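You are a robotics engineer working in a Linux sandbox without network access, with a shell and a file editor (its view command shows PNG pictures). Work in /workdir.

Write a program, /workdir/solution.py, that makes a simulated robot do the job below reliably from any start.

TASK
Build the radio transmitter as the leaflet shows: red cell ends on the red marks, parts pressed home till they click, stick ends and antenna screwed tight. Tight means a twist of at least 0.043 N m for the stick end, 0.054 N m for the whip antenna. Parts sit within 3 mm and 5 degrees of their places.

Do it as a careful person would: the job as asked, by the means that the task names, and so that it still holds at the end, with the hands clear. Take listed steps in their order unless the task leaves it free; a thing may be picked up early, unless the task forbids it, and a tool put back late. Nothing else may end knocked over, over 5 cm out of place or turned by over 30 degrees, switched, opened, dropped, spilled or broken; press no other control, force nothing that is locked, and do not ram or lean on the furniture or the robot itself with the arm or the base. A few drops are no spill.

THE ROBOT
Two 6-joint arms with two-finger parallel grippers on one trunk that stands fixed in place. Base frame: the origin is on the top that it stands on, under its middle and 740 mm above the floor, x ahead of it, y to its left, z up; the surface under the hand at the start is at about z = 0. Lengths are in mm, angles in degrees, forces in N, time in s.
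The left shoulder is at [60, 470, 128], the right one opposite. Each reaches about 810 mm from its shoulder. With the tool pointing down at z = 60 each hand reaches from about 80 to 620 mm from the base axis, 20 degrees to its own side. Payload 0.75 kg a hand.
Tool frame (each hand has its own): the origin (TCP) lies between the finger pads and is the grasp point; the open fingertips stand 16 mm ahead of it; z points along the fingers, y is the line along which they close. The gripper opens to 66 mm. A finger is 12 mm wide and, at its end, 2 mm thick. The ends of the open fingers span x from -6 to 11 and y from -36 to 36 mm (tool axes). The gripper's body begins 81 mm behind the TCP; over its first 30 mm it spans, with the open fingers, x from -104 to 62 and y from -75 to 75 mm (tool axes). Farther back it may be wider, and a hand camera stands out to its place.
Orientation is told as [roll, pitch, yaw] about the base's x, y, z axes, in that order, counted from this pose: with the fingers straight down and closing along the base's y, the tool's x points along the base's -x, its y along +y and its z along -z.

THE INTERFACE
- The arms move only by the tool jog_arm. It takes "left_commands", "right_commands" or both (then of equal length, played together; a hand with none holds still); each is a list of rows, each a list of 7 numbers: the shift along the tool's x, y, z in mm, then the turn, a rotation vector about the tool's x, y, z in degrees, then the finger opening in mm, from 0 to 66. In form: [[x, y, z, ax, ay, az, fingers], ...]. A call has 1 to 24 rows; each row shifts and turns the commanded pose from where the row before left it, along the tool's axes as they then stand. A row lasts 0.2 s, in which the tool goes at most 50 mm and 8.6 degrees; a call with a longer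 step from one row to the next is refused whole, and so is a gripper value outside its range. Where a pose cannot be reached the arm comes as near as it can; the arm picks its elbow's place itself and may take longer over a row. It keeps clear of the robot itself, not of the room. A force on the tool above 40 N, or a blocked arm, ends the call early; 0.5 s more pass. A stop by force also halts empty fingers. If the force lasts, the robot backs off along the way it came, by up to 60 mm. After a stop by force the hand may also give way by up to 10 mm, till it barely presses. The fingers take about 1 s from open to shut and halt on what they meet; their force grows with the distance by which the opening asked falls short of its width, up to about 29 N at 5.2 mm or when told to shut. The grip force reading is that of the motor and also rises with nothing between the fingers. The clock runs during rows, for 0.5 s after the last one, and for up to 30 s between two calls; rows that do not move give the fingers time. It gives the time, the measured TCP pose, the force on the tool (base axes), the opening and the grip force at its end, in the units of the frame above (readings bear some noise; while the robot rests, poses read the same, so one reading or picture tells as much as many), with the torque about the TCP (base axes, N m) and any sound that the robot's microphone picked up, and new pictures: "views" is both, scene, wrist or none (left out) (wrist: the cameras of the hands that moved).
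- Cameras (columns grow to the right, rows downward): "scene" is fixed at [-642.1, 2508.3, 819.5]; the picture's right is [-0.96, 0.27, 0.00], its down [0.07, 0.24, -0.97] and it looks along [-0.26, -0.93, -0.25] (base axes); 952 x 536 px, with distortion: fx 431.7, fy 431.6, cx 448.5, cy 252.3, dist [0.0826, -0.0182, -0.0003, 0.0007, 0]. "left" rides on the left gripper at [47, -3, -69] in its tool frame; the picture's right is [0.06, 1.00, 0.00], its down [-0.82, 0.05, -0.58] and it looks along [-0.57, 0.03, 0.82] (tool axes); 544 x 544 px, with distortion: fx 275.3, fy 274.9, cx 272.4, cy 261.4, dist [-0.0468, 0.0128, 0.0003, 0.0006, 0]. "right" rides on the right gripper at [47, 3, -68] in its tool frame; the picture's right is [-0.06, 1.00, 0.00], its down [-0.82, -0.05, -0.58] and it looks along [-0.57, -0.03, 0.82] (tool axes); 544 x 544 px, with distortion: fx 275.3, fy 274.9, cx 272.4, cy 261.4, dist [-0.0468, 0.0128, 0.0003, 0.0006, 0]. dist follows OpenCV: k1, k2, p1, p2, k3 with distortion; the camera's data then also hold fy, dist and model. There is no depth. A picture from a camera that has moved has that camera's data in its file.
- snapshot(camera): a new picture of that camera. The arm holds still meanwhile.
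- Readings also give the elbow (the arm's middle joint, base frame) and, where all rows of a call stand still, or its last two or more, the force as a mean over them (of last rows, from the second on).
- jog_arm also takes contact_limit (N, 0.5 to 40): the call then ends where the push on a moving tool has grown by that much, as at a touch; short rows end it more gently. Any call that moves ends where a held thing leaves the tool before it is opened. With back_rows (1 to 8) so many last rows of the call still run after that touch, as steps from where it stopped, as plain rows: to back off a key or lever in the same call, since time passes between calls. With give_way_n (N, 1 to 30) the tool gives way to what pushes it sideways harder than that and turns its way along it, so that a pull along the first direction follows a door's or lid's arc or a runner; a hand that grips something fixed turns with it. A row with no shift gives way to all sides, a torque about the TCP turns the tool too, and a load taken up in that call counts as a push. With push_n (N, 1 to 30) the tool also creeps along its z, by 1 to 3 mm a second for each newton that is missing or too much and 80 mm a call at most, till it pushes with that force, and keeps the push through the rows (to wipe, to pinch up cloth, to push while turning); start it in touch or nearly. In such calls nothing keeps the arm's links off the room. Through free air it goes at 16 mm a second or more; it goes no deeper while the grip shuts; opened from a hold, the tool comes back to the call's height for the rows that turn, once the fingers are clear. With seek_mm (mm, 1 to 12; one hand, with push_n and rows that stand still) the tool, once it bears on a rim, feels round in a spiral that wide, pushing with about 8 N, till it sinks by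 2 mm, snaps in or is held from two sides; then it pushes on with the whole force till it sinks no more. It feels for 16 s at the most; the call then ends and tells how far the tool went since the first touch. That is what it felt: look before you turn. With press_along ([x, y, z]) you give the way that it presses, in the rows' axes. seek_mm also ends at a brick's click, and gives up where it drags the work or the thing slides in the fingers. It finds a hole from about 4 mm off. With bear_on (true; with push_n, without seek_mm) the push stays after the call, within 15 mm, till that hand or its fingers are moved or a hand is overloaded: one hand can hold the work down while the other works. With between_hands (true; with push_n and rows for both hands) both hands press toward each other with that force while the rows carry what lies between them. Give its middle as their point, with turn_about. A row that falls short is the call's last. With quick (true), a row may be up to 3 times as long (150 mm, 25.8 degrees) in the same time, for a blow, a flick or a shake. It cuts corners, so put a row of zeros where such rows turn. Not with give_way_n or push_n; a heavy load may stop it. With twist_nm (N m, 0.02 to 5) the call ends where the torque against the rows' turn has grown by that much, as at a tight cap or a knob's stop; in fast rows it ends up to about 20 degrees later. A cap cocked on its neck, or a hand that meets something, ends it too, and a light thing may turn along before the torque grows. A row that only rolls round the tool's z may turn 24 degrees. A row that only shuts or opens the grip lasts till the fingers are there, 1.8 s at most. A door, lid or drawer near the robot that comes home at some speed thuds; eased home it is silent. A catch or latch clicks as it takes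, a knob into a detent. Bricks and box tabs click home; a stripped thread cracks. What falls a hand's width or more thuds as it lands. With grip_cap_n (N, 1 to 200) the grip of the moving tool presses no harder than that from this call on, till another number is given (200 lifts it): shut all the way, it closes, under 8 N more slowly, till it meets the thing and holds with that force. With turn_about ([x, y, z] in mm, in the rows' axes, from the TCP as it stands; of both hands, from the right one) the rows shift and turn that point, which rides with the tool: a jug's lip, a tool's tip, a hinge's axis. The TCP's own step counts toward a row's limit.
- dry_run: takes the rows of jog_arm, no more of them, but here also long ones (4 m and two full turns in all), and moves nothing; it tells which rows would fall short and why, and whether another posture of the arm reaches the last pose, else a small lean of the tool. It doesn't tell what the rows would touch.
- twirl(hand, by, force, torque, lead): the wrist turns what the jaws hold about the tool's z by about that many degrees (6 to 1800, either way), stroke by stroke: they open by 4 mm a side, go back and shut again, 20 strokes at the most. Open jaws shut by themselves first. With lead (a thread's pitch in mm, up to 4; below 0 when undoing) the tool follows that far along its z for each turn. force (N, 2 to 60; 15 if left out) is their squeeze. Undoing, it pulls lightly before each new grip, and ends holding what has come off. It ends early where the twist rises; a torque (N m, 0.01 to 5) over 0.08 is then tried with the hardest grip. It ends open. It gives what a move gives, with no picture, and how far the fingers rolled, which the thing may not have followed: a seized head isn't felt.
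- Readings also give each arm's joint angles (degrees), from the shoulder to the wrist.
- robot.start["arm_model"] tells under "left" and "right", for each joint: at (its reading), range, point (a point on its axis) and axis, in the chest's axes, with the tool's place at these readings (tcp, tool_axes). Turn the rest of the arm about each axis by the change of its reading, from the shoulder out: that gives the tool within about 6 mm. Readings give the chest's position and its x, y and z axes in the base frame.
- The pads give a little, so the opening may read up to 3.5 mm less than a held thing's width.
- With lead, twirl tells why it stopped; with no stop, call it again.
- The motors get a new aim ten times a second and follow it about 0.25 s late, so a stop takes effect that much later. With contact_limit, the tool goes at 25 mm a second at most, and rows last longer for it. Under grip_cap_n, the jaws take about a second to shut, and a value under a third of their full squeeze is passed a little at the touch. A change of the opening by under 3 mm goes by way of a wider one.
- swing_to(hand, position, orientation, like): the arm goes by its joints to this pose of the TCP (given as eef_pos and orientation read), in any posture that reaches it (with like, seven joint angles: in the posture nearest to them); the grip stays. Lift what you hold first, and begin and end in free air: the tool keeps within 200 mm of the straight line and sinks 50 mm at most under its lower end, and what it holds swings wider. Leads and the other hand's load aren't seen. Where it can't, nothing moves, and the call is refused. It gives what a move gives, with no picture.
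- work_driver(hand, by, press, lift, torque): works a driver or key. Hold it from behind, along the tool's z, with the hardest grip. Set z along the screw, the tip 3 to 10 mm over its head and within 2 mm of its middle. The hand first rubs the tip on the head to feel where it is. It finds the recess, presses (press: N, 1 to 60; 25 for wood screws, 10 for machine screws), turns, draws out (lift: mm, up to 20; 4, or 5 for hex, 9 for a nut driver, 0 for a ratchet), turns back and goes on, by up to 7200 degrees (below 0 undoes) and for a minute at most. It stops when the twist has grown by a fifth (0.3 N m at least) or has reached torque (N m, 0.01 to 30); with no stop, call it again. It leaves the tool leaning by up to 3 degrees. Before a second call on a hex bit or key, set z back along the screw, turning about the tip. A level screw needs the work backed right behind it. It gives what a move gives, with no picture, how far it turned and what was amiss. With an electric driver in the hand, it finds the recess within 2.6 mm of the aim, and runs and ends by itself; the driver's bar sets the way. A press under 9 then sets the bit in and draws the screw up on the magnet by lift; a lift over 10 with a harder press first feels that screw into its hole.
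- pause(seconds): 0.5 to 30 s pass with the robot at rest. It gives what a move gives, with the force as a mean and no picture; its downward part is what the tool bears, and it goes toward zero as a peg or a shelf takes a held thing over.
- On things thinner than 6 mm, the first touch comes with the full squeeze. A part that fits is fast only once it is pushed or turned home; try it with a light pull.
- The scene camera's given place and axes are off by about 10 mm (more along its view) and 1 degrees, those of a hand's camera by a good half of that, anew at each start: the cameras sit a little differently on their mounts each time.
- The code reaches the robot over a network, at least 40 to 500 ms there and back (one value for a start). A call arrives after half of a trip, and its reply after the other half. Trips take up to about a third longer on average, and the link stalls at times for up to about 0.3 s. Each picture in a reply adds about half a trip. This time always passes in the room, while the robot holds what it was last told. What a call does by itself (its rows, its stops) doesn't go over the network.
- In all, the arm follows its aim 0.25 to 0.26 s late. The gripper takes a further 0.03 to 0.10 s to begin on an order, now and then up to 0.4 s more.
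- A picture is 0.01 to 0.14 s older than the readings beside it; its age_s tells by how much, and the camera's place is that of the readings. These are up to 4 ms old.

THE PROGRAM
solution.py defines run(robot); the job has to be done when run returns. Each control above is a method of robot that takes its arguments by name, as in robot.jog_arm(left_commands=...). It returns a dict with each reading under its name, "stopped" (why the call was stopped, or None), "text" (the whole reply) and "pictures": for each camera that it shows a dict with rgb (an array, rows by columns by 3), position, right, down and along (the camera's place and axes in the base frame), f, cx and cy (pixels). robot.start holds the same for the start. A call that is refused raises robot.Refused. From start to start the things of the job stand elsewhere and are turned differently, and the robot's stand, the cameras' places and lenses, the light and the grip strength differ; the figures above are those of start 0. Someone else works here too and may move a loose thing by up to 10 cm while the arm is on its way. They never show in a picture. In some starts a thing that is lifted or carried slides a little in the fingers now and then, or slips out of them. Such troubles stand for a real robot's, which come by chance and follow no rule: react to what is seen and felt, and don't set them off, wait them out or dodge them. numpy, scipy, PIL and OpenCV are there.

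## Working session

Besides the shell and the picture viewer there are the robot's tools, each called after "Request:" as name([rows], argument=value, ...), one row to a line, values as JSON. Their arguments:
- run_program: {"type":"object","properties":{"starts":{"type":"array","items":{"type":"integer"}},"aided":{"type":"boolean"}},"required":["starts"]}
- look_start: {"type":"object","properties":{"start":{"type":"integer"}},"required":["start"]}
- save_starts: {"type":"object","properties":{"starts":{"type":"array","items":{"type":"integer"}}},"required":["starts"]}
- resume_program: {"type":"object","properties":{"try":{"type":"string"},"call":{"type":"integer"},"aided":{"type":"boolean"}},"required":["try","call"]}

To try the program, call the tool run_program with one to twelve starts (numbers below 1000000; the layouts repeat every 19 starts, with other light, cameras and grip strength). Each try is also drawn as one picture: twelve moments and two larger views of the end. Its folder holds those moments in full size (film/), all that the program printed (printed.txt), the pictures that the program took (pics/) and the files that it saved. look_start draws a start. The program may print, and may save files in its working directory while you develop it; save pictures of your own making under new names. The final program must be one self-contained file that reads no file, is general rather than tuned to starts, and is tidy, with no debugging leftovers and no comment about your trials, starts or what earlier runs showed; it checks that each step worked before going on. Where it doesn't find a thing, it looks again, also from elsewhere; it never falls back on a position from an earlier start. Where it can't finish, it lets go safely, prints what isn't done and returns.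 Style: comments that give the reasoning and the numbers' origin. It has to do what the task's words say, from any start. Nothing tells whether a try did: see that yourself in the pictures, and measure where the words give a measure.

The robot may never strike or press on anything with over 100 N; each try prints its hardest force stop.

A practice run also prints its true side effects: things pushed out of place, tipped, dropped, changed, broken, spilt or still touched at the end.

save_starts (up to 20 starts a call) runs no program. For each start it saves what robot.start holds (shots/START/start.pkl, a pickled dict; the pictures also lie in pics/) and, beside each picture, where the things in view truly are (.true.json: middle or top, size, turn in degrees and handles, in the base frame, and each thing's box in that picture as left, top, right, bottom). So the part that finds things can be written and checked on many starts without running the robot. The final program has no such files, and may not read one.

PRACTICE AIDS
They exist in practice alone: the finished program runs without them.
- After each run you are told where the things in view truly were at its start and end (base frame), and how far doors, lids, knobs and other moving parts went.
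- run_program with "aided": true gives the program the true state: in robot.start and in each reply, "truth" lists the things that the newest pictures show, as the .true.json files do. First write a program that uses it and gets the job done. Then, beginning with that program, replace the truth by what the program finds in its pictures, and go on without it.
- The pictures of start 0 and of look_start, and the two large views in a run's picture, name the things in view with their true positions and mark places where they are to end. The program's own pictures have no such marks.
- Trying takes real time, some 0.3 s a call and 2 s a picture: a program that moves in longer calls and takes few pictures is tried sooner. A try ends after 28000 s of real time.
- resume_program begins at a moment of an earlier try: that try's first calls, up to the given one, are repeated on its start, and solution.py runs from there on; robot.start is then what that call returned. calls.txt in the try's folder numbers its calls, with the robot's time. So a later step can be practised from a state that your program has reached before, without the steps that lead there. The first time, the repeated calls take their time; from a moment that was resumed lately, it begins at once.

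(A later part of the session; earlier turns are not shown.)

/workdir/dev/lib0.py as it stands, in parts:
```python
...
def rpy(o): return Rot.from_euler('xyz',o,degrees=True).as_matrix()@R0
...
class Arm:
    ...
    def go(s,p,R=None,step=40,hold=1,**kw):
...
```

View /workdir/tmp/a.png

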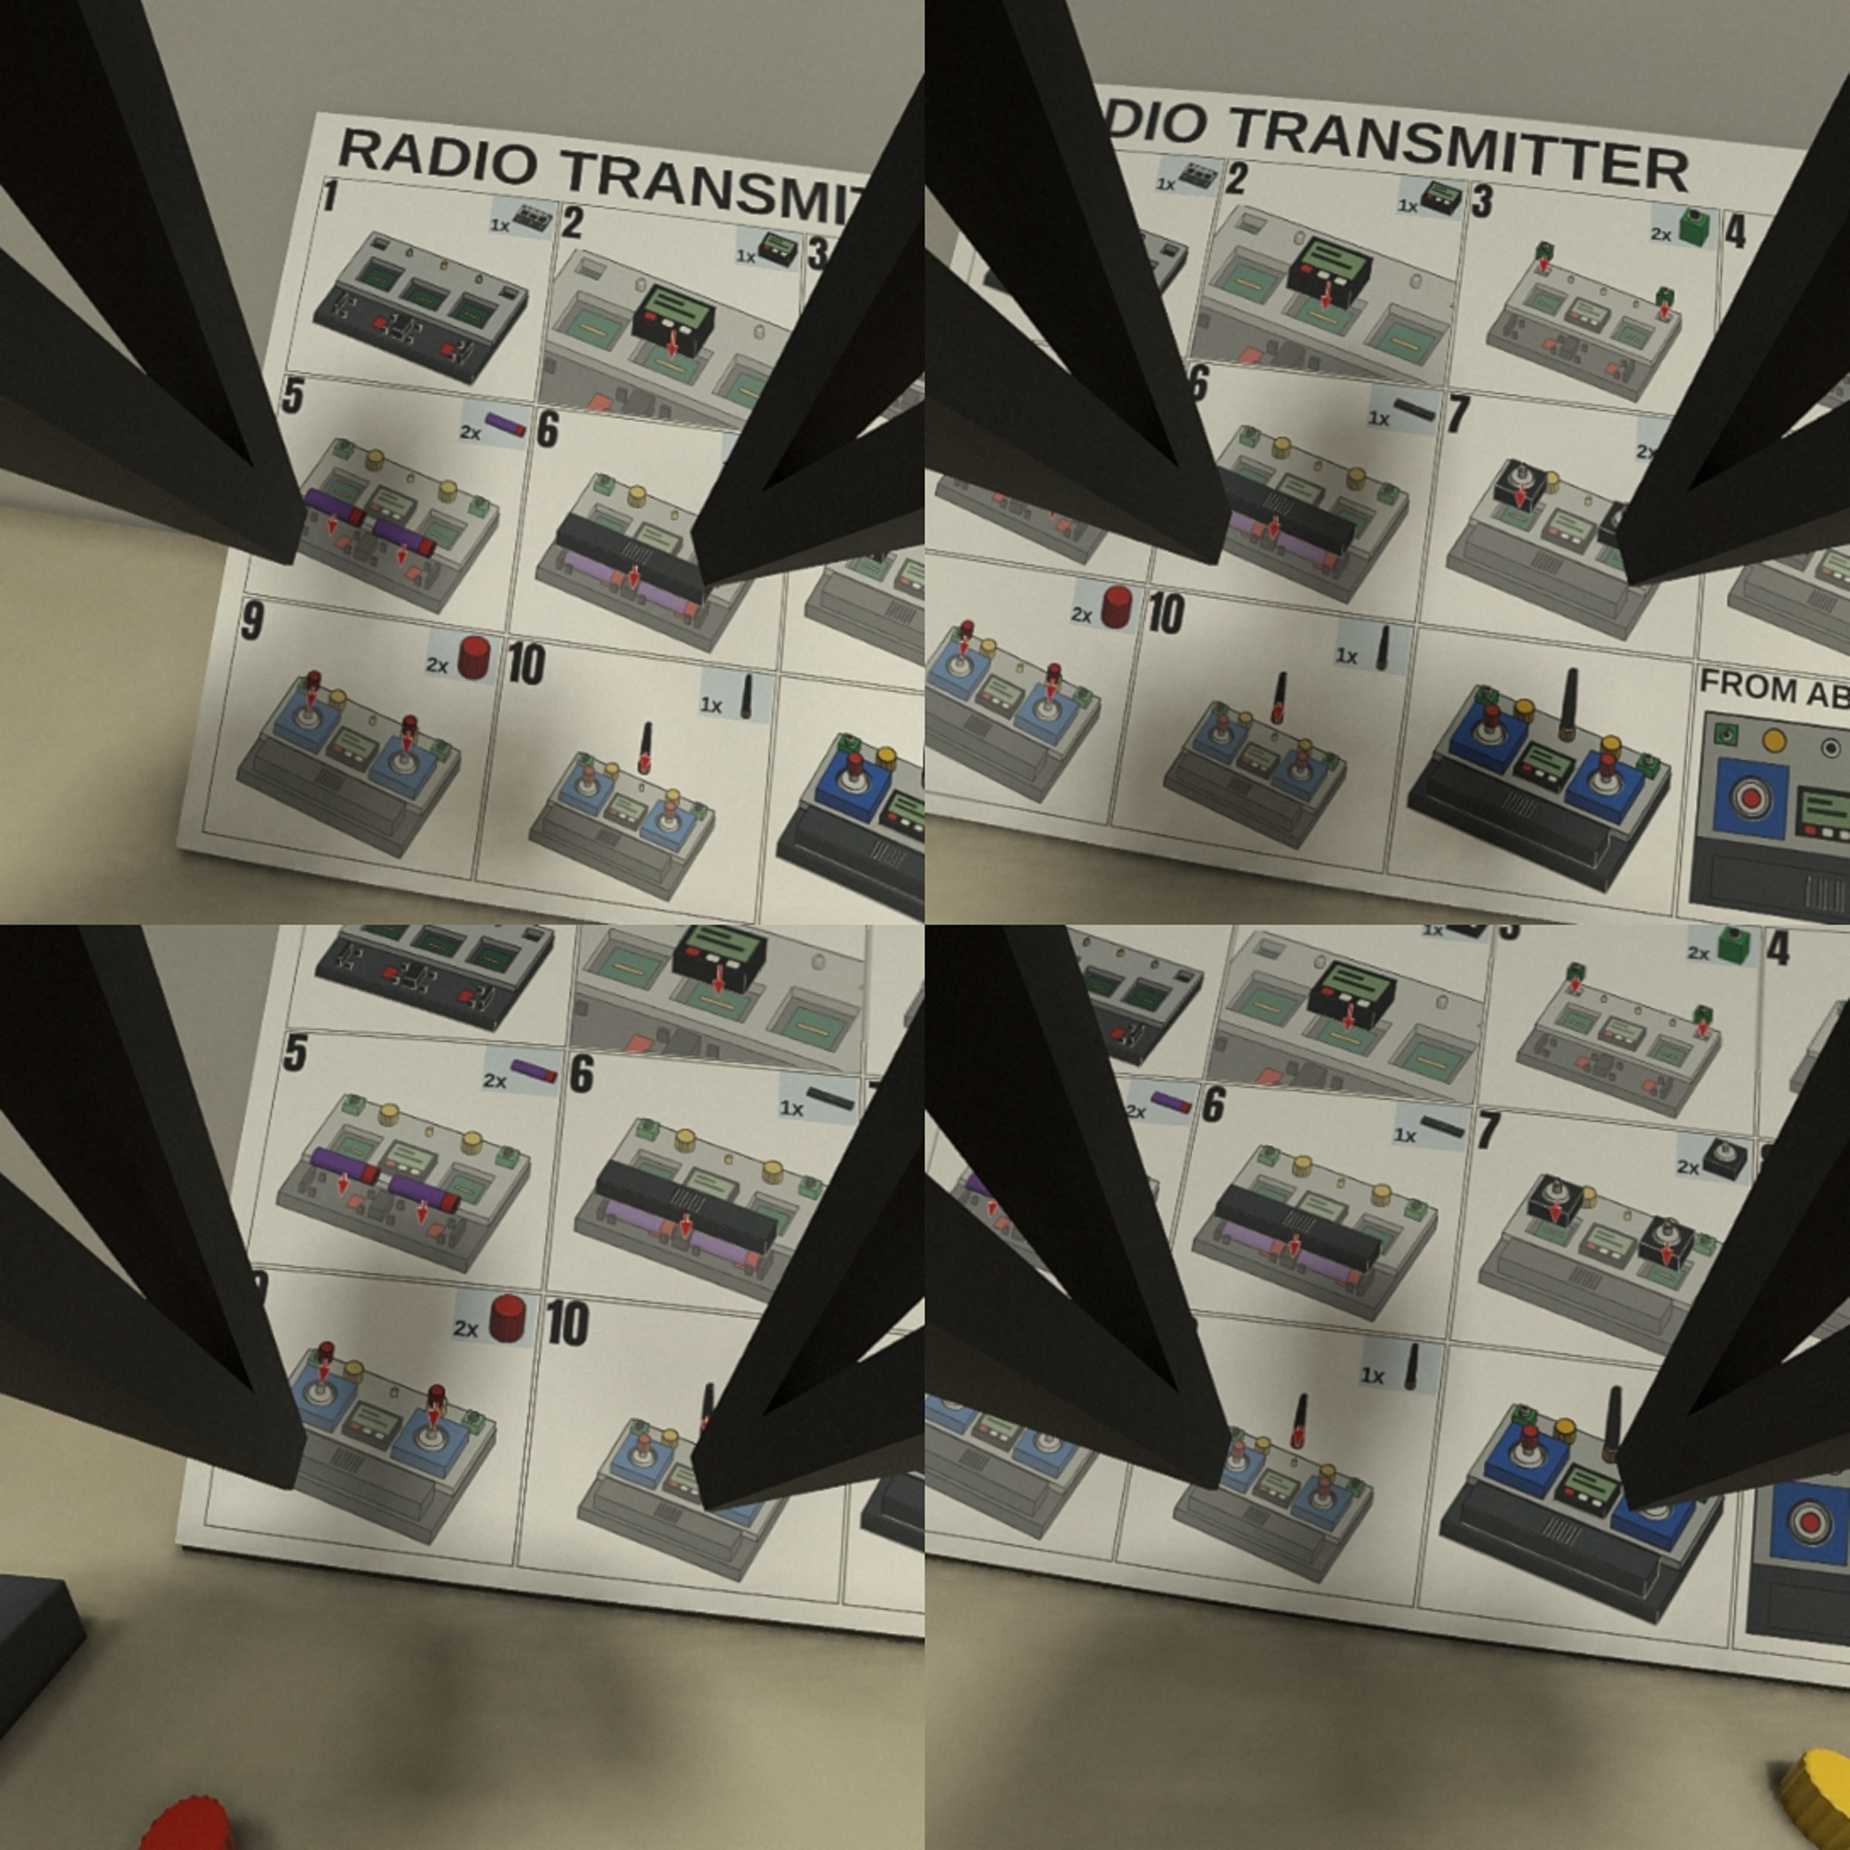

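View /workdir/tmp/b.png

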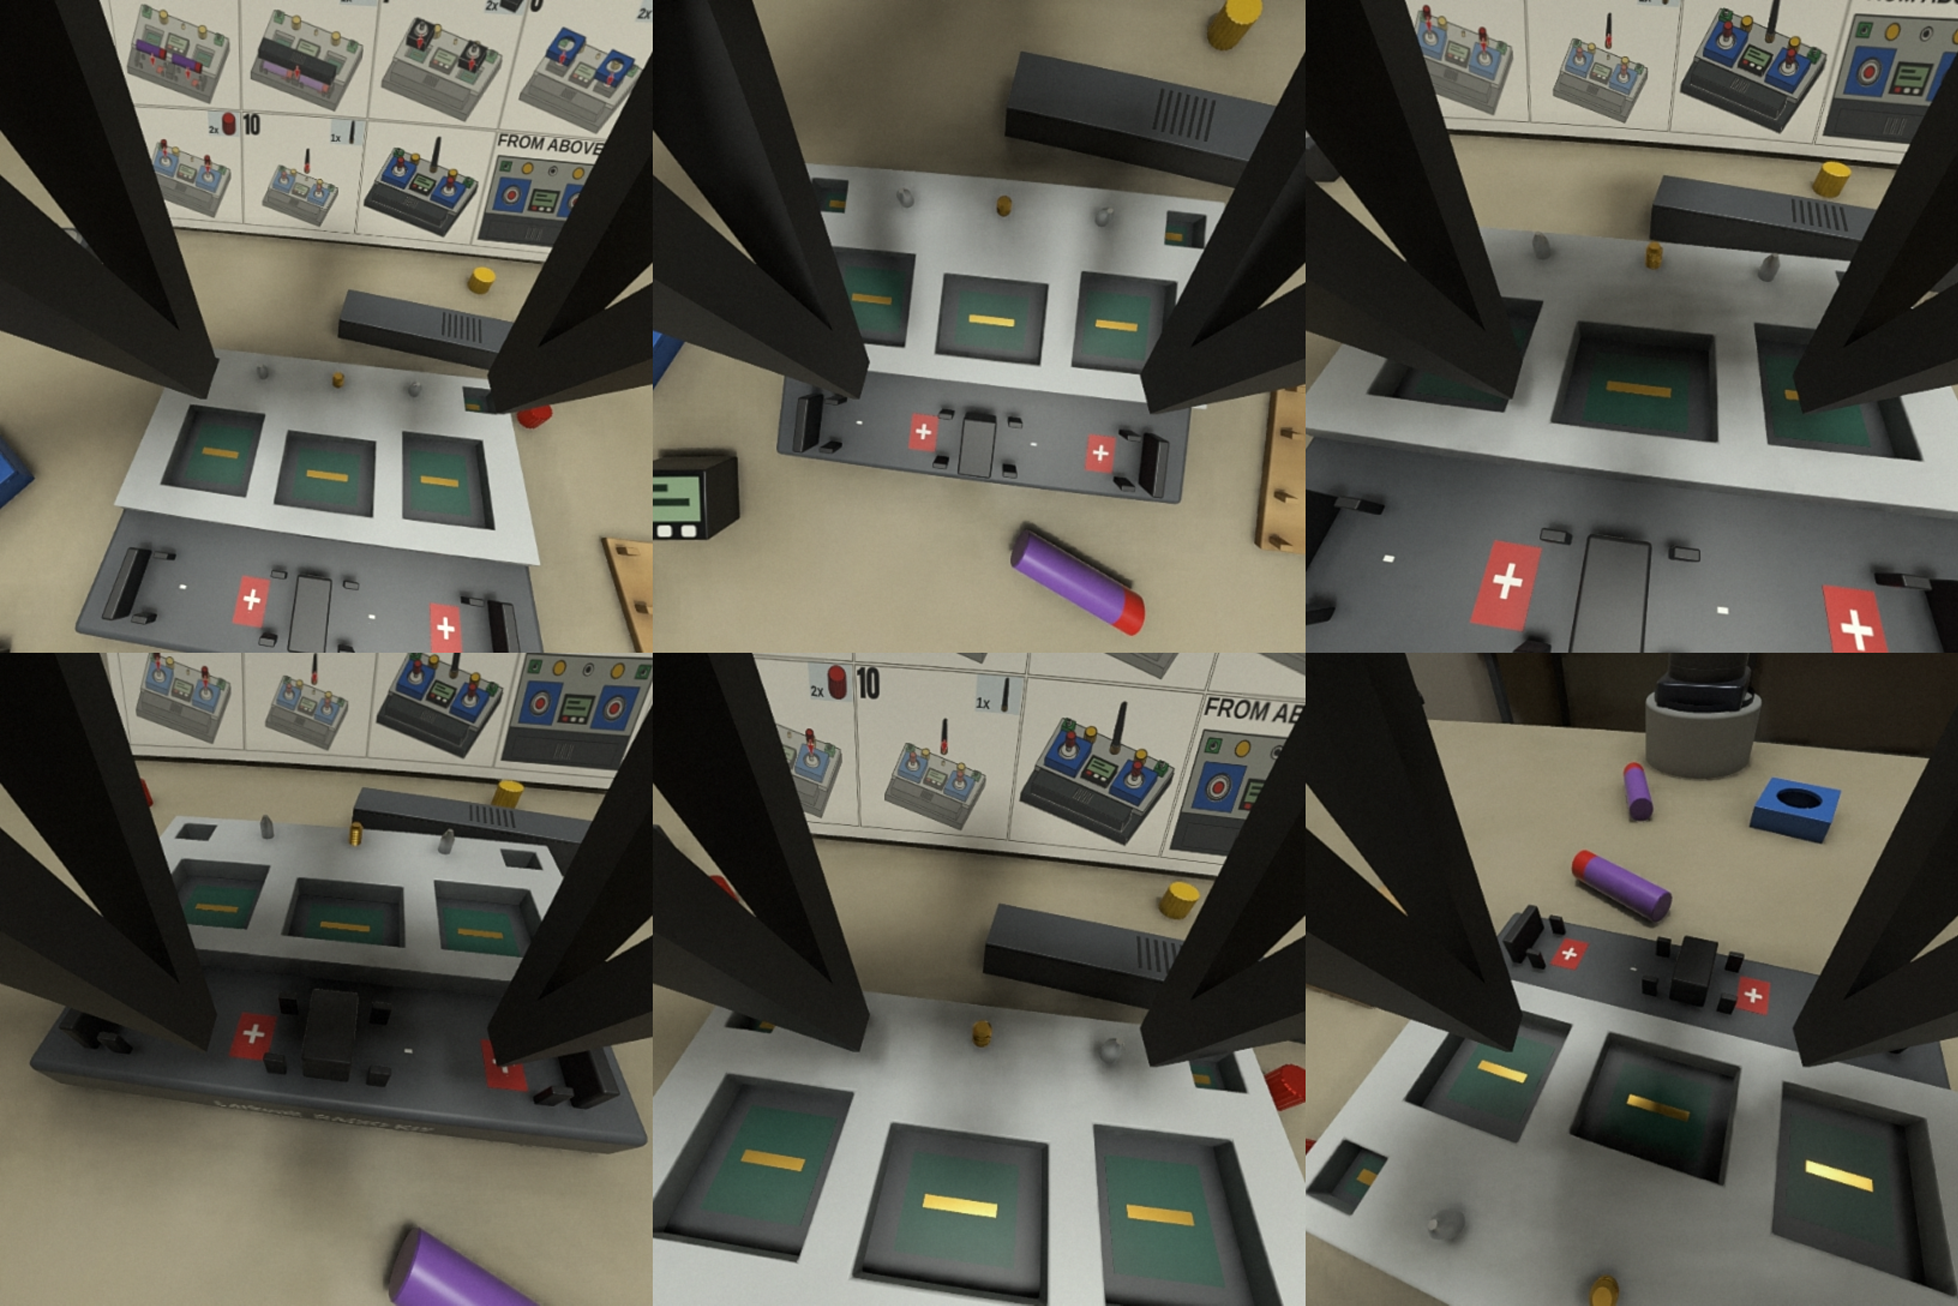

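```bash
cd /workdir; cat > dev/ba0.py <<'E'
import numpy as np,cv2,json
from scipy.optimize import least_squares
from scipy.spatial.transform import Rotation as Rot
d='runs/003_start0/pics/'
P=dict(zd=30,zl=16,gx=56,gy=12,gw=21,sy=7,sw=23,sh=18,bx=79,by=53,bw=9,bh=8,dy0=-17,cy=-45,p1=-22,p2=62,m1=-55,m2=29,wx=45,wy=53,zp=40)
def pts(p):
    q={}
    for n,cx,cy,w,h in [('L',-p['gx'],p['gy'],p['gw'],p['gw']),('R',p['gx'],p['gy'],p['gw'],p['gw']),('M',0,p['sy'],p['sw'],p['sh']),('l',-p['bx'],p['by'],p['bw'],p['bh']),('r',p['bx'],p['by'],p['bw'],p['bh'])]:
        for k,a,b in [('TL',-1,1),('TR',1,1),('BR',1,-1),('BL',-1,-1)]: q[n+k]=[cx+a*w,cy+b*h,p['zd']]
    q['dFL']=[-95,p['dy0'],p['zd']];q['dFR']=[95,p['dy0'],p['zd']];q['dBL']=[-95,68,p['zd']];q['dBR']=[95,68,p['zd']]
    for k in ['p1','p2','m1','m2']: q[k]=[p[k],p['cy'],p['zl']]
    q['wl']=[-p['wx'],p['wy'],40];q['wr']=[p['wx'],p['wy'],40]
    return q
obs={15:(0,0,dict(dFL=(117,505),dFR=(539,563),LTL=(191,405),LTR=(265,413),LBR=(245,496),LBL=(162,486),MTL=(289,431),MTR=(376,440),MBR=(373,516),MBL=(274,505),RTL=(403,432),RTR=(482,441),RBR=(494,529),RBL=(401,518),p1=(252,600),p2=(445,628),m1=(183,587),m2=(372,617),rTL=(463,387),rBL=(465,411))),
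17:(1,0,dict(LTR=(915,254),LBR=(906,346),MTL=(943,274),MTR=(1048,283),MBR=(1041,364),MBL=(935,355),RTL=(1082,271),RTR=(1177,281),RBL=(1072,366),rTL=(1168,211),rTR=(1206,214),rBR=(1203,249),rBL=(1164,246),lTR=(848,181),lBR=(845,213),p1=(923,431),p2=(1100,453),m1=(859,422),m2=(1033,444),dFR=(1206,407))),
19:(2,0,dict(LTR=(1543,301),LBR=(1505,411),LBL=(1367,395),MTL=(1579,322),MTR=(1715,335),MBR=(1718,441),MBL=(1552,424),RTL=(1755,323),RBL=(1768,445),RBR=(1922,460),p1=(1507,581),p2=(1857,628),m1=(1388,558),m2=(1722,610))),
22:(0,1,dict(dBL=(178,816),dBR=(545,846),LTR=(270,866),LBR=(246,929),MTL=(297,877),MTR=(403,887),MBR=(405,947),MBL=(282,934),RTL=(434,881),RTR=(521,889),RBL=(439,947),p1=(253,1034),m2=(408,1051),lTL=(188,824),lTR=(216,826),lBR=(207,840),lBL=(176,838),rTL=(501,849),rTR=(531,852),rBR=(540,869),rBL=(506,866),wl=(266,816),wr=(448,829))),
24:(1,1,dict(LTL=(729,1075),LTR=(854,1091),LBR=(799,1261),MTL=(891,1123),MTR=(1049,1144),MBL=(853,1278),RTL=(1093,1125),RTR=(1233,1142),rBL=(1195,1087),rBR=(1247,1093))),
31:(2,1,dict(RBL=(1572,1024),RTL=(1517,1141),RTR=(1405,1100),MBR=(1607,1034),MBL=(1741,1069),MTL=(1723,1184),MTR=(1570,1135),LBR=(1783,1082),LBL=(1926,1121),LTR=(1773,1233),p2=(1570,953),p1=(1753,995),m2=(1633,969),rBR=(1346,1140),rBL=(1387,1156),rTL=(1355,1214),rTR=(1309,1196)))}
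keys=list(P);cams={i:json.load(open(d+f'{i:03d}_left.json')) for i in obs}
Rc=Rot.from_euler('z',-90,degrees=True).as_matrix();tc=np.array([334,50,0])
x0=list(P.values())
for i,c in cams.items():
    Rw=np.array([c['right'],c['down'],c['along']]);R=Rw@Rc;t=Rw@(tc-c['position']);x0+=list(Rot.from_matrix(R).as_rotvec())+list(t)
x0=np.array(x0,float)
def res(x):
    p=dict(zip(keys,x));q=pts(p);r=[]
    for k,(i,(cx,cy,o)) in enumerate(obs.items()):
        c=cams[i];v=x[len(keys)+6*k:][:6]
        uv=cv2.projectPoints(np.array([q[n] for n in o],float),v[:3],v[3:],np.array([[c['f'],0,c['cx']],[0,c['fy'],c['cy']],[0,0,1]]),np.array(c['dist'],float))[0][:,0]
        m=543.5-(np.array(list(o.values()))+.5)/1.2+[544*cx,544*cy]
        r+=list((uv-m).ravel())
    return np.r_[r,(x[:len(keys)]-x0[:len(keys)])*0.01]
s=least_squares(res,x0,loss='soft_l1');print({k:round(float(v),2) for k,v in zip(keys,s.x)});print(np.std(s.fun),np.abs(s.fun).max())
for k,(i,c) in enumerate(cams.items()):
    v=s.x[len(keys)+6*k:][:6];R=Rot.from_rotvec(v[:3]).as_matrix();Rw=R@Rc.T;pos=tc-Rw.T@v[3:]
    Rr=np.array([c['right'],c['down'],c['along']])
    print(i,np.round(pos-c['position'],1),np.round(Rot.from_matrix(Rw.T@Rr).as_rotvec(degrees=True),2))
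np.save('tmp/ba0.npy',s.x[len(keys):].reshape(-1,6))
E
python3 dev/ba0.py
```

```text
{'zd': 24.03, 'zl': 14.46, 'gx': 56.94, 'gy': 10.11, 'gw': 20.56, 'sy': 6.09, 'sw': 22.71, 'sh': 17.57, 'bx': 79.02, 'by': 53.72, 'bw': 8.03, 'bh': 7.34, 'dy0': -21.57, 'cy': -48.34, 'p1': -25.88, 'p2': 55.9, 'm1': -56.57, 'm2': 25.18, 'wx': 39.18, 'wy': 43.75, 'zp': 40.0}
0.8067505369689715 5.578150446510307
15 [  5.8   1.4 -14.5] [-1.82 -0.52  3.65]
17 [ -5.2   0.7 -19.4] [ 0.87 -0.71  3.85]
19 [  4.    1.2 -16.5] [-2.03 -0.64  3.62]
22 [  2.3   1.1 -16.2] [-2.13 -0.79  3.57]
24 [  6.2   0.4 -16.5] [-1.6  -0.3   3.74]
31 [-10.1  -9.7 -15.5] [-1.72 -0.82  3.72]
```

```bash
cd /workdir; cat dev/lib0.py > solution.py; cat >> solution.py <<'E'
def run(robot):
    A={s:Arm(robot,s) for s in ('left','right')}
    tr=robot.start['truth'];case=[t for t in tr if t['name']=='transmitter case'][0];c=np.array(case['centre'][:2])
    log=[];rng=np.random.default_rng(1)
    def shot(a,tag):
        r=robot.snapshot(camera=a.side);log.append(dict(tag=tag,side=a.side,read={k:v for k,v in a.r.items() if k not in('pictures','truth')},pic=r['pictures'][a.side],cmd=(a.cp.copy(),a.cR.copy())))
    for side,sg in (('left',1),('right',-1)):
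        a=A[side];o=A['right' if sg>0 else 'left']
        o.go([o.cp[0],o.cp[1],250]);o.go([250,-sg*330,250],rpy([0,0,0]))
        a.go([300,sg*230,230],rpy([0,0,0]))
        for g in (66,45,25,0):
            a.g=g;a.go(a.cp,hold=6);shot(a,'finger')
        a.g=66
        n=0;yaw0=0
        poses=[]
        while len(poses)<26:
            z=rng.uniform(125,200) if len(poses)%2 else rng.uniform(70,110)
            d=rng.uniform(0,280) if z>120 else rng.uniform(0,70)
            b=rng.uniform(-180,180);p=c-d*np.array([np.cos(np.radians(b)),np.sin(np.radians(b))])
            r=np.hypot(p[0]-60,p[1]-sg*470)
            if r>(575 if z<120 else 540) or p[0]>470 or np.hypot(*p)<190 or p[0]<120: continue
            yaw=b+rng.uniform(-20,20)
            az=np.degrees(np.arctan2(p[1]-sg*470,p[0]-60))
            yaw=(yaw-az+180)%360-180
            if abs(yaw)>160: continue
            poses.append((yaw+az,p,z,rng.uniform(-10,10),rng.uniform(-10,15)))
        poses.sort(key=lambda t:t[0])
        for yaw,p,z,ro,pi in poses:
            a.go([*a.cp[:2],max(a.cp[2],135)],hold=0)
            while abs(yaw-yaw0)>100:
                yaw0+=np.sign(yaw-yaw0)*90;a.go(a.cp,rpy([0,0,yaw0]),hold=0)
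            yaw0=yaw
            a.go([*p,max(z,135)],rpy([ro,pi,yaw]),hold=0)
            a.go([*p,z]);shot(a,'case')
        a.go([*a.cp[:2],180],hold=0)
        while abs(yaw0)>100:
            yaw0-=np.sign(yaw0)*90;a.go(a.cp,rpy([0,0,yaw0]),hold=0)
        a.go([250,sg*330,250],rpy([0,0,0]))
    pickle.dump(dict(log=log,start={k:v for k,v in robot.start.items()}),open('log.pkl','wb'))
E
```

```text
(no output)
```

Request:
run_program(starts=[0,1,9], aided=true)

```text
start 0: the program ran to its end; ended at 215 s after 237 calls; force stops 0; side effects: none; picture: runs/004_start0/film.png
truly, at the start (base frame, mm): transmitter case middle [334.0, 50.0, 20.0], turned -90.0 degrees; stick gimbal middle [489.0, 283.0, 23.0], turned -86.0 degrees; screen module middle [235.0, 196.0, 11.0], turned -81.0 degrees; gimbal bezel middle [310.0, 246.0, 8.0], turned 152.0 degrees; stick end middle [468.0, 207.0, 8.0], turned -179.0 degrees; button module middle [211.0, -307.0, 14.0], turned 172.0 degrees; trim wheel middle [507.0, -55.0, 8.0], turned 178.0 degrees; round cell middle [102.0, -30.0, 9.0], turned -158.0 degrees; gimbal bezel middle [98.0, 92.0, 8.0], turned -10.0 degrees; stick end middle [393.0, -71.0, 8.0], turned -162.0 degrees; button module middle [364.0, -212.0, 14.0], turned -86.0 degrees; trim wheel middle [437.0, -215.0, 8.0], turned -92.0 degrees; round cell middle [219.0, -5.0, 9.0], turned -114.0 degrees; battery cover middle [444.0, -28.0, 11.0], turned -97.0 degrees; whip antenna middle [490.0, -190.0, 48.0], turned -90.0 degrees; drone battery middle [290.0, -280.0, 11.0], turned -84.0 degrees
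truly, at the end (base frame, mm): transmitter case middle [334.0, 50.0, 20.0], turned -90.0 degrees; stick gimbal middle [489.0, 283.0, 23.0], turned -86.0 degrees; stick gimbal middle [171.0, 247.0, 23.0], turned 12.0 degrees; screen module middle [235.0, 196.0, 11.0], turned -81.0 degrees; gimbal bezel middle [310.0, 246.0, 8.0], turned 152.0 degrees; stick end middle [468.0, 207.0, 8.0], turned -179.0 degrees; button module middle [211.0, -307.0, 14.0], turned 172.0 degrees; round cell middle [102.0, -30.0, 9.0], turned -158.0 degrees; gimbal bezel middle [98.0, 92.0, 8.0], turned -10.0 degrees; stick end middle [393.0, -71.0, 8.0], turned -162.0 degrees; button module middle [364.0, -212.0, 14.0], turned -86.0 degrees; round cell middle [219.0, -5.0, 9.0], turned -114.0 degrees; battery cover middle [444.0, -28.0, 11.0], turned -97.0 degrees; whip antenna middle [490.0, -190.0, 48.0], turned -90.0 degrees; top deck middle [316.0, -360.0, 16.0], turned -90.0 degrees; drone battery middle [290.0, -280.0, 11.0], turned -84.0 degrees
one t 192.5 real 0.5
right cmd [326.3 -18.2 135. ] [ 7.9 -3.2 96.8] got [329.9 -54.7 148.1] [6.7, -4.0, 98.5] f [-3.5 -5.2 -1.5] w 65.9 stop None t 193.9 real 0.8
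right cmd [326.3 -18.2  95.3] [ 7.9 -3.2 96.8] got [331.7 -50.4 111.7] [6.4, -4.4, 98.9] f [0.7 1.7 2.4] w 65.9 stop None t 194.9 real 1.3
right cmd [326.3 -18.2 135. ] [ 7.9 -3.2 96.8] got [329.6 -53.  133.5] [7.7, -3.2, 99.0] f [-1.4 -1.5 -2.5] w 65.9 stop None t 195.8 real 0.6
right cmd [ 411.  -205.8  196.8] [  6.9  13.5 113.6] got [ 422.8 -233.7  193. ] [6.9, 12.4, 115.8] f [ 5.2  4.  -0.1] w 65.9 stop None t 197.5 real 1.5
right cmd [ 411.  -205.8  196.8] [  6.9  13.5 113.6] got [ 423.1 -234.8  193.1] [6.9, 12.5, 115.9] f [4.2 2.6 1. ] w 65.9 stop None t 198.5 real 0.9
right cmd [ 411.  -205.8  196.8] [  6.9  13.5 113.6] got [ 423.  -234.9  193.2] [7.0, 12.5, 115.9] f [4.4 4.1 0.7] w 65.9 stop None t 199.4 real 0.5
right cmd [374.9 -75.9 156.5] [  1.2  11.7 113.7] got [ 380.4 -112.5  166.6] [0.7, 11.1, 115.7] f [-3.5 -4.5 -1.4] w 65.9 stop None t 200.8 real 1.1
right cmd [374.9 -75.9 156.5] [  1.2  11.7 113.7] got [ 381.1 -111.6  166.6] [0.6, 11.1, 115.7] f [-3.8 -4.5 -1.2] w 65.9 stop None t 201.7 real 0.7
right cmd [374.9 -75.9 156.5] [  1.2  11.7 113.7] got [ 381.1 -111.4  166.7] [0.5, 11.1, 115.7] f [-3.9 -4.4 -1.9] w 65.9 stop None t 202.6 real 0.4
right cmd [ 430.5 -117.8  197.4] [  8.9  10.3 114.2] got [ 436.3 -148.3  208.7] [7.2, 9.5, 116.1] f [-6.2 -6.3 -4.1] w 65.9 stop None t 203.8 real 0.9
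right cmd [ 430.5 -117.8  197.4] [  8.9  10.3 114.2] got [ 436.7 -148.5  208.3] [7.7, 9.5, 116.2] f [-6.9 -5.7 -3.8] w 65.9 stop None t 204.8 real 0.8
right cmd [ 430.5 -117.8  197.4] [  8.9  10.3 114.2] got [ 436.8 -148.5  208.4] [7.7, 9.5, 116.2] f [-5.1 -4.9 -3.3] w 65.9 stop None t 205.6 real 0.4
right cmd [379.6   3.5 135. ] [  5.8   6.9 119.9] got [393.3 -48.2 157.9] [4.6, 6.8, 120.7] f [-1.6 -2.3  0.1] w 65.9 stop None t 207.1 real 0.7
right cmd [379.6   3.5 101.1] [  5.8   6.9 119.9] got [392.3 -48.  103.4] [7.1, 7.6, 121.2] f [6.5 7.9 1.2] w 65.9 stop None t 208.1 real 0.6
right cmd [379.6   3.5 180. ] [  5.8   6.9 119.9] got [391.7 -47.6 158.8] [4.7, 6.5, 120.6] f [-1.7 -3.9  0.4] w 65.9 stop None t 209.0 real 0.7
right cmd [379.6   3.5 180. ] [ 0.   0.  29.9] got [390.3 -46.9 137.6] [-0.4, 1.3, 31.7] f [6.  6.5 1.9] w 65.9 stop None t 212.0 real 1.6
right cmd [ 250. -330.  250.] [0. 0. 0.] got [ 268.9 -384.4  217.9] [1.0, -0.4, 1.3] f [3.2 1.8 1. ] w 65.9 stop None t 214.8 real 1.4

start 1: the program ran to its end; ended at 222 s after 238 calls; force stops 0; side effects: none; picture: runs/004_start1/film.png
truly, at the start (base frame, mm): transmitter case middle [314.0, 13.0, 20.0], turned -95.0 degrees; stick gimbal middle [389.0, 173.0, 23.0], turned -20.0 degrees; stick gimbal middle [304.0, 315.0, 23.0], turned 132.0 degrees; screen module middle [132.0, 146.0, 11.0], turned -17.0 degrees; gimbal bezel middle [144.0, -10.0, 8.0], turned 113.0 degrees; button module middle [414.0, -98.0, 14.0], turned -67.0 degrees; trim wheel middle [282.0, 188.0, 8.0], turned -152.0 degrees; round cell middle [198.0, -149.0, 9.0], turned 113.0 degrees; gimbal bezel middle [172.0, 303.0, 8.0], turned 30.0 degrees; stick end middle [289.0, 145.0, 8.0], turned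 -175.0 degrees; button module middle [455.0, -229.0, 14.0], turned 45.0 degrees; trim wheel middle [575.0, -258.0, 8.0], turned -1.0 degrees; round cell middle [340.0, -203.0, 9.0], turned 25.0 degrees; battery cover middle [463.0, 17.0, 11.0], turned 67.0 degrees; whip antenna middle [490.0, -190.0, 48.0], turned -90.0 degrees; flight controller middle [380.0, -280.0, 4.0], turned -102.0 degrees
truly, at the end (base frame, mm): transmitter case middle [314.0, 13.0, 20.0], turned -95.0 degrees; stick gimbal middle [384.0, 234.0, 23.0], turned -17.0 degrees; stick gimbal middle [304.0, 315.0, 23.0], turned 132.0 degrees; screen module middle [132.0, 146.0, 11.0], turned -17.0 degrees; gimbal bezel middle [144.0, -10.0, 8.0], turned 113.0 degrees; button module middle [414.0, -98.0, 14.0], turned -67.0 degrees; trim wheel middle [282.0, 188.0, 8.0], turned -152.0 degrees; round cell middle [198.0, -149.0, 9.0], turned 113.0 degrees; gimbal bezel middle [172.0, 303.0, 8.0], turned 30.0 degrees; stick end middle [289.0, 145.0, 8.0], turned -175.0 degrees; button module middle [455.0, -229.0, 14.0], turned 45.0 degrees; trim wheel middle [575.0, -258.0, 8.0], turned -1.0 degrees; round cell middle [340.0, -203.0, 9.0], turned 25.0 degrees; battery cover middle [463.0, 17.0, 11.0], turned 67.0 degrees; whip antenna middle [490.0, -190.0, 48.0], turned -90.0 degrees; top deck middle [316.0, -360.0, 16.0], turned -90.0 degrees
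1.4
right cmd [389.2 -55.3 164.9] [  1.2   9.4 126. ] got [387.5 -53.5 148.7] [3.0, 10.0, 126.2] f [6.8 8.7 2.4] w 65.9 stop None t 198.1 real 1.0
right cmd [389.2 -55.3 164.9] [  1.2   9.4 126. ] got [387.5 -53.6 148.9] [3.0, 10.0, 126.2] f [5.6 8.4 2.3] w 65.9 stop None t 199.0 real 0.6
right cmd [3.208e+02 2.000e-01 1.875e+02] [  8.5   6.6 130.4] got [358.8 -32.7 177.7] [4.1, 8.4, 127.8] f [-2.9 -3.7 -0.9] w 65.9 stop None t 200.0 real 0.7
right cmd [3.208e+02 2.000e-01 1.875e+02] [  8.5   6.6 130.4] got [358.8 -32.5 177.7] [4.1, 8.4, 127.8] f [-2.1 -3.5 -1. ] w 65.9 stop None t 201.0 real 0.7
right cmd [3.208e+02 2.000e-01 1.875e+02] [  8.5   6.6 130.4] got [358.7 -32.4 177.7] [4.1, 8.4, 127.8] f [-1.7 -3.8 -0.9] w 65.9 stop None t 201.9 real 0.5
right cmd [338.2   9.  135. ] [  2.3  -9.  157.5] got [378.9 -21.5 112.3] [1.4, -5.6, 155.5] f [5.2 8.2 1.3] w 65.9 stop None t 203.3 real 1.0
right cmd [338.2   9.   86. ] [  2.3  -9.  157.5] got [382.2 -19.2  73. ] [0.2, -5.5, 155.8] f [3.1 4.3 2.3] w 65.9 stop None t 204.5 real 0.9
right cmd [338.2   9.  135. ] [  2.3  -9.  157.5] got [380.1 -22.3 107.3] [1.4, -5.8, 155.8] f [-1.4 -2.7 -2.2] w 65.9 stop None t 205.6 real 0.6
right cmd [344.4   4.6 135. ] [   5.9    6.8 -177.2] got [387.1 -25.8 107.6] [6.5, 9.6, -179.5] f [6.4 9.  0.8] w 65.9 stop None t 207.1 real 0.7
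right cmd [344.4   4.6  91.5] [   5.9    6.8 -177.2] got [388.1 -23.7  76.7] [5.6, 10.5, -178.9] f [3.  5.2 1.2] w 65.9 stop None t 208.3 real 1.6
right cmd [344.4   4.6 135. ] [   5.9    6.8 -177.2] got [385.3 -27.2 103.4] [7.1, 9.7, -179.1] f [-0.5 -1.  -2.8] w 65.9 stop None t 209.5 real 0.8
right cmd [315.2  13.7 135. ] [  -1.7    1.6 -161.9] got [356.9 -15.1 106.8] [-0.2, 4.8, -163.8] f [4.1 7.6 1.4] w 65.9 stop None t 210.7 real 0.8
right cmd [315.2  13.7  85.4] [  -1.7    1.6 -161.9] got [360.1 -13.2  78.4] [-1.6, 6.2, -163.8] f [1.4 2.3 2.2] w 65.9 stop None t 211.9 real 0.5
right cmd [315.2  13.7 180. ] [  -1.7    1.6 -161.9] got [353.6 -19.  147.5] [0.0, 4.5, -164.0] f [ 0.5 -0.8 -1.4] w 65.9 stop None t 213.2 real 0.8
right cmd [315.2  13.7 180. ] [  0.    0.  108.1] got [353.2 -16.9 170.6] [-4.6, 0.2, 106.7] f [-3.6 -7.1 -2.3] w 65.9 stop None t 216.2 real 1.9
right cmd [315.2  13.7 180. ] [ 0.   0.  18.1] got [353.3 -15.6 169.4] [-0.2, -4.5, 16.8] f [0.9 0.4 1.5] w 65.9 stop None t 219.2 real 1.4
right cmd [ 250. -330.  250.] [0. 0. 0.] got [ 276.9 -356.1  225.2] [1.5, -4.2, -1.9] f [3.3 2.1 2.1] w 65.9 stop None t 221.8 real 2.7

start 9: the program ran to its end; ended at 212 s after 237 calls; force stops 0; side effects: none; picture: runs/004_start9/film.png
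truly, at the start (base frame, mm): transmitter case middle [334.0, 0.0, 20.0], turned -90.0 degrees; stick gimbal middle [276.0, 149.0, 23.0], turned 165.0 degrees; stick gimbal middle [136.0, 18.0, 23.0], turned 136.0 degrees; screen module middle [495.0, 263.0, 11.0], turned 173.0 degrees; gimbal bezel middle [384.0, 205.0, 8.0], turned -6.0 degrees; stick end middle [112.0, -262.0, 8.0], turned -129.0 degrees; button module middle [281.0, -283.0, 14.0], turned 15.0 degrees; trim wheel middle [361.0, -171.0, 8.0], turned 21.0 degrees; round cell middle [395.0, -259.0, 9.0], turned 91.0 degrees; gimbal bezel middle [276.0, 346.0, 8.0], turned -178.0 degrees; stick end middle [348.0, -231.0, 8.0], turned 155.0 degrees; button module middle [224.0, -11.0, 14.0], turned 68.0 degrees; trim wheel middle [579.0, -302.0, 8.0], turned 115.0 degrees; round cell middle [167.0, -142.0, 9.0], turned -14.0 degrees; battery cover middle [473.0, -62.0, 11.0], turned -98.0 degrees; whip antenna middle [490.0, -240.0, 48.0], turned -90.0 degrees
truly, at the end (base frame, mm): transmitter case middle [334.0, 0.0, 20.0], turned -90.0 degrees; stick gimbal middle [276.0, 149.0, 23.0], turned 165.0 degrees; stick gimbal middle [136.0, 18.0, 23.0], turned 136.0 degrees; screen module middle [495.0, 263.0, 11.0], turned 173.0 degrees; gimbal bezel middle [384.0, 205.0, 8.0], turned -6.0 degrees; button module middle [281.0, -283.0, 14.0], turned 15.0 degrees; trim wheel middle [361.0, -171.0, 8.0], turned 21.0 degrees; round cell middle [395.0, -259.0, 9.0], turned 91.0 degrees; gimbal bezel middle [276.0, 346.0, 8.0], turned -178.0 degrees; stick end middle [348.0, -231.0, 8.0], turned 155.0 degrees; button module middle [224.0, -11.0, 14.0], turned 68.0 degrees; trim wheel middle [579.0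, -302.0, 8.0], turned 115.0 degrees; round cell middle [167.0, -142.0, 9.0], turned -14.0 degrees; battery cover middle [473.0, -62.0, 11.0], turned -98.0 degrees; whip antenna middle [490.0, -240.0, 48.0], turned -90.0 degrees; propeller tube middle [297.0, 425.0, 43.0], turned -90.0 degrees
 t 187.8 real 1.2
right cmd [360.4 -38.9 101.9] [ -9.5  -7.  141.8] got [371.1 -47.9  90.6] [-12.3, -8.2, 139.5] f [1.3 1.3 2.1] w 66.0 stop None t 188.7 real 0.7
right cmd [360.4 -38.9 135. ] [ -9.5  -7.  141.8] got [367.1 -51.3 100.7] [-10.0, -8.3, 139.3] f [-0.1  0.  -3.7] w 66.0 stop None t 189.5 real 0.6
right cmd [345.3   1.7 135. ] [  9.3   6.1 171.2] got [356.9  -9.5 124.2] [6.2, 6.0, 167.9] f [-5.  -7.9 -1.8] w 66.0 stop None t 191.1 real 0.9
right cmd [345.3   1.7  97.7] [  9.3   6.1 171.2] got [359.8  -6.6  91.7] [5.9, 6.3, 168.3] f [0.9 1.7 1.1] w 66.0 stop None t 192.1 real 0.5
right cmd [345.3   1.7 135. ] [  9.3   6.1 171.2] got [357.4  -9.4 120.4] [6.6, 6.0, 168.1] f [-4.  -7.3 -2.5] w 66.0 stop None t 192.9 real 0.6
right cmd [340.3  -1.5 135. ] [ -3.2  -6.7 176.9] got [353.1 -11.4 104.9] [-4.4, -6.8, 174.3] f [5.3 6.4 0.9] w 66.0 stop None t 194.0 real 0.7
right cmd [340.3  -1.5  72.5] [ -3.2  -6.7 176.9] got [354.5  -8.6  64.9] [-6.7, -5.9, 174.2] f [0.7 1.4 1.3] w 66.0 stop None t 195.2 real 0.7
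right cmd [340.3  -1.5 135. ] [ -3.2  -6.7 176.9] got [350.1 -12.3  98.6] [-4.4, -7.5, 174.3] f [-0.6 -0.9 -2.8] w 66.0 stop None t 196.2 real 0.5
right cmd [357.9   9.2 135. ] [  -9.1   -8.3 -153.4] got [368.4  -1.7 124.2] [-11.2, -6.4, -156.0] f [-5.9 -7.1 -2.7] w 66.0 stop None t 197.6 real 1.2
right cmd [357.9   9.2  70.1] [  -9.1   -8.3 -153.4] got [372.8   2.7  64.5] [-11.5, -5.9, -156.0] f [-0.1  2.4  1. ] w 66.0 stop None t 198.7 real 1.9
right cmd [357.9   9.2 135. ] [  -9.1   -8.3 -153.4] got [369.3  -0.9 112.3] [-10.7, -7.3, -155.5] f [-3.6 -3.8 -1.6] w 66.0 stop None t 199.8 real 0.9
right cmd [340.2   5.3 135. ] [  -8.2    5.8 -140.6] got [353.9  -5.4 106.2] [-9.6, 6.1, -144.0] f [4.9 6.9 1.2] w 66.0 stop None t 200.9 real 0.8
right cmd [340.2   5.3  94.9] [  -8.2    5.8 -140.6] got [355.5  -2.5  87.8] [-9.9, 8.4, -143.8] f [1.8 1.8 1.7] w 66.0 stop None t 202.1 real 0.8
right cmd [340.2   5.3 180. ] [  -8.2    5.8 -140.6] got [350.9  -6.2 146.6] [-9.3, 5.9, -143.1] f [-0.7 -0.4 -2.4] w 66.0 stop None t 203.3 real 0.7
right cmd [340.2   5.3 180. ] [  0.    0.  129.4] got [351.7  -7.8 169.5] [-2.4, -1.7, 126.9] f [-4.7 -7.  -3. ] w 66.0 stop None t 206.3 real 2.1
right cmd [340.2   5.3 180. ] [ 0.   0.  39.4] got [352.3  -6.  168.7] [1.9, -2.6, 37.0] f [2.2 2.6 2.4] w 66.0 stop None t 209.2 real 2.2
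right cmd [ 250. -330.  250.] [0. 0. 0.] got [ 244.7 -341.5  217.3] [3.2, -0.7, -2.6] f [2.2 2.8 2.1] w 66.0 stop None t 211.8 real 2.6
```

```bash
cd /workdir; python3 - <<'E'
import pickle,numpy as np
for s in (0,1,9):
    D=pickle.load(open(f'runs/004_start{s}/log.pkl','rb'))
    print(s,' '.join('%s%d'%(e['side'][0],np.linalg.norm(e['cmd'][0]-e['read'][e['side']+'_eef_pos'])) for e in D['log']))
D=pickle.load(open(f'runs/004_start0/log.pkl','rb'))
for e in D['log']:
    t=[l for l in e['read']['text'].split('\n') if not l.startswith(('left_','right_','chest','clock'))]
    if len(t)>1: print(t, e['read'][e['side']+'_joint angles'])
E
head -40 runs/004_start0/printed.txt | tail -28| cut -c1-170
```

```text
0 l4 l4 l4 l4 l3 l3 l2 l2 l7 l7 l6 l3 l8 l4 l3 l8 l6 l3 l8 l3 l8 l9 l6 l7 l3 l15 l6 l5 l9 l10 r3 r3 r2 r2 r34 r36 r36 r37 r38 r37 r39 r36 r34 r36 r34 r36 r34 r33 r37 r32 r39 r37 r34 r36 r35 r36 r31 r37 r33 r53
1 l6 l6 l6 l6 l6 l8 l7 l4 l3 l2 l5 l7 l4 l8 l12 l4 l8 l9 l9 l3 l4 l7 l3 l3 l15 l3 l16 l7 l2 l7 r4 r3 r3 r2 r5 r18 r13 r2 r2 r15 r6 r11 r14 r1 r7 r17 r13 r13 r12 r7 r15 r7 r7 r3 r7 r16 r51 r53 r54 r52
9 l3 l4 l3 l3 l7 l1 l2 l9 l8 l8 l10 l9 l9 l7 l14 l8 l4 l2 l3 l4 l3 l9 l9 l6 l6 l9 l9 l7 l4 l21 r4 r4 r3 r3 r7 r12 r16 r7 r12 r7 r7 r15 r5 r9 r5 r7 r8 r11 r3 r12 r2 r4 r19 r36 r34 r17 r17 r17 r17 r18
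left cmd [378.2  41.6 145.8] [ -7.7   5.6 169.8] got [379.9  41.1 148.2] [-7.5, 5.7, 170.0] f [-3.6  5.7 -1.6] w 65.9 stop None t 24.9 real 0.6
left cmd [390.2  45.8 195.6] [  -2.8    6.  -173.9] got [388.9  44.9 198. ] [-2.5, 6.4, -174.4] f [-4.9  6.9 -4.1] w 65.9 stop None t 26.0 real 0.9
left cmd [390.2  45.8 195.6] [  -2.8    6.  -173.9] got [389.   44.9 198.3] [-2.5, 6.4, -174.3] f [-3.3  4.8 -1.8] w 65.9 stop None t 27.0 real 0.6
left cmd [390.2  45.8 195.6] [  -2.8    6.  -173.9] got [389.1  44.9 198.3] [-2.5, 6.4, -174.3] f [-3.2  4.  -1.1] w 65.9 stop None t 27.9 real 0.6
left cmd [363.7  62.3 135. ] [   7.1    4.8 -151.9] got [366.8  62.  122. ] [5.6, 4.8, -152.1] f [ 3.5 -4.2  0. ] w 65.9 stop None t 29.1 real 0.9
left cmd [363.7  62.3  91.1] [   7.1    4.8 -151.9] got [365.3  62.1  92.4] [7.4, 4.8, -151.6] f [ 0.7 -1.8  0.7] w 65.9 stop None t 30.3 real 0.9
left cmd [363.7  62.3 135. ] [   7.1    4.8 -151.9] got [363.7  64.6 117.1] [5.3, 4.7, -151.9] f [ 0.4  0.3 -1.8] w 65.9 stop None t 31.3 real 0.7
left cmd [426.8 122.8 144.7] [  -2.4    8.1 -136.5] got [424.1 122.6 146.5] [-2.1, 7.7, -136.9] f [-3.9  3.9 -1.6] w 65.9 stop None t 32.5 real 0.8
left cmd [426.8 122.8 144.7] [  -2.4    8.1 -136.5] got [424.6 122.8 146.3] [-2.3, 7.8, -136.8] f [-4.5  4.8 -1.2] w 65.9 stop None t 33.5 real 1.6
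left cmd [426.8 122.8 144.7] [  -2.4    8.1 -136.5] got [424.8 122.8 146.7] [-2.3, 7.8, -136.8] f [-5.3  4.  -1.7] w 65.9 stop None t 34.4 real 0.5
left cmd [354.2 102.4 135. ] [   7.1   11.5 -127.9] got [357.3 101.5 126.3] [5.7, 11.4, -127.9] f [ 3.2 -5.   0.4] w 65.9 stop None t 35.4 real 0.7
left cmd [354.2 102.4  77.7] [   7.1   11.5 -127.9] got [357.3 101.9  84.8] [7.8, 11.0, -127.5] f [ 2.1 -1.3  1.2] w 65.9 stop None t 36.5 real 0.8
left cmd [354.2 102.4 135. ] [   7.1   11.5 -127.9] got [355.6 103.8 118.4] [5.5, 12.0, -128.0] f [ 0.4 -0.2 -1.8] w 65.9 stop None t 37.6 real 0.7
left cmd [363.6  99.6 135. ] [  -3.7    7.3 -125.8] got [361.2  99.5 137.3] [-3.0, 7.6, -125.9] f [-3.6  3.6 -1.5] w 65.9 stop None t 38.6 real 1.6
left cmd [363.6  99.6  72.5] [  -3.7    7.3 -125.8] got [363.3  96.4  79.4] [-2.9, 7.1, -125.9] f [-0.1 -1.1  1.4] w 65.9 stop None t 39.9 real 0.7
left cmd [363.6  99.6 135. ] [  -3.7    7.3 -125.8] got [361.5  99.2 118.1] [-5.3, 7.9, -125.9] f [-0.3 -0.3 -1.6] w 65.9 stop None t 41.0 real 0.8
left cmd [365.7 183.1 135. ] [ 1.000e-01  9.600e+00 -1.181e+02] got [364.7 180.9 127.2] [-1.0, 9.9, -118.6] f [ 3.1 -3.2  0.1] w 65.9 stop None t 42.4 real 0.9
left cmd [365.7 183.1 130.8] [ 1.000e-01  9.600e+00 -1.181e+02] got [365.6 181.8 124.8] [-0.8, 9.7, -118.4] f [ 2.5 -4.1  0.3] w 65.9 stop None t 43.4 real 0.6
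left cmd [365.7 183.1 135. ] [ 1.000e-01  9.600e+00 -1.181e+02] got [365.4 182.9 125.1] [-0.9, 9.7, -118.3] f [ 2.  -0.9 -1.6] w 65.9 stop None t 44.3 real 0.5
left cmd [460.2 218.9 163.3] [   3.7    9.7 -114. ] got [455.7 217.4 163.6] [3.9, 9.1, -114.2] f [-4.2  2.4 -1.5] w 65.9 stop None t 45.5 real 0.8
left cmd [460.2 218.9 163.3] [   3.7    9.7 -114. ] got [457.1 217.5 163.9] [3.9, 9.1, -114.2] f [-4.3  3.5 -2.2] w 65.9 stop None t 46.4 real 0.6
left cmd [460.2 218.9 163.3] [   3.7    9.7 -114. ] got [457.3 217.5 164. ] [3.9, 9.1, -114.1] f [-3.6  3.3 -1.3] w 65.9 stop None t 47.3 real 0.5
left cmd [375.1 102.4 135. ] [  -3.8    0.6 -110.2] got [375.5 104.1 138.7] [-3.4, 0.5, -110.0] f [-4.6  5.1 -1.5] w 65.9 stop None t 48.7 real 1.0
left cmd [375.1 102.4  90.5] [  -3.8    0.6 -110.2] got [378.1 100.7  98.7] [-3.0, 0.2, -109.8] f [ 0.7 -0.8  1.8] w 65.9 stop None t 49.9 real 2.0
left cmd [375.1 102.4 135. ] [  -3.8    0.6 -110.2] got [374.7 103.5 122.2] [-5.2, 1.3, -110.1] f [ 0.1  1.3 -3.6] w 65.9 stop None t 50.9 real 0.9
left cmd [314.1 180.6 190.7] [   2.9    8.  -101.1] got [315.7 178.1 186.5] [2.3, 7.9, -101.1] f [ 2.7 -2.7  0.5] w 65.9 stop None t 52.1 real 1.1
left cmd [314.1 180.6 190.7] [   2.9    8.  -101.1] got [315.  179.2 186.3] [2.3, 8.1, -101.1] f [ 3.3 -3.6  0.6] w 65.9 stop None t 53.1 real 0.9
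left cmd [314.1 180.6 190.7] [   2.9    8.  -101.1] got [314.8 179.3 186.3] [2.2, 8.1, -101.1] f [ 3.2 -2.5  0.7] w 65.9 stop None t 54.0 real 0.4
```

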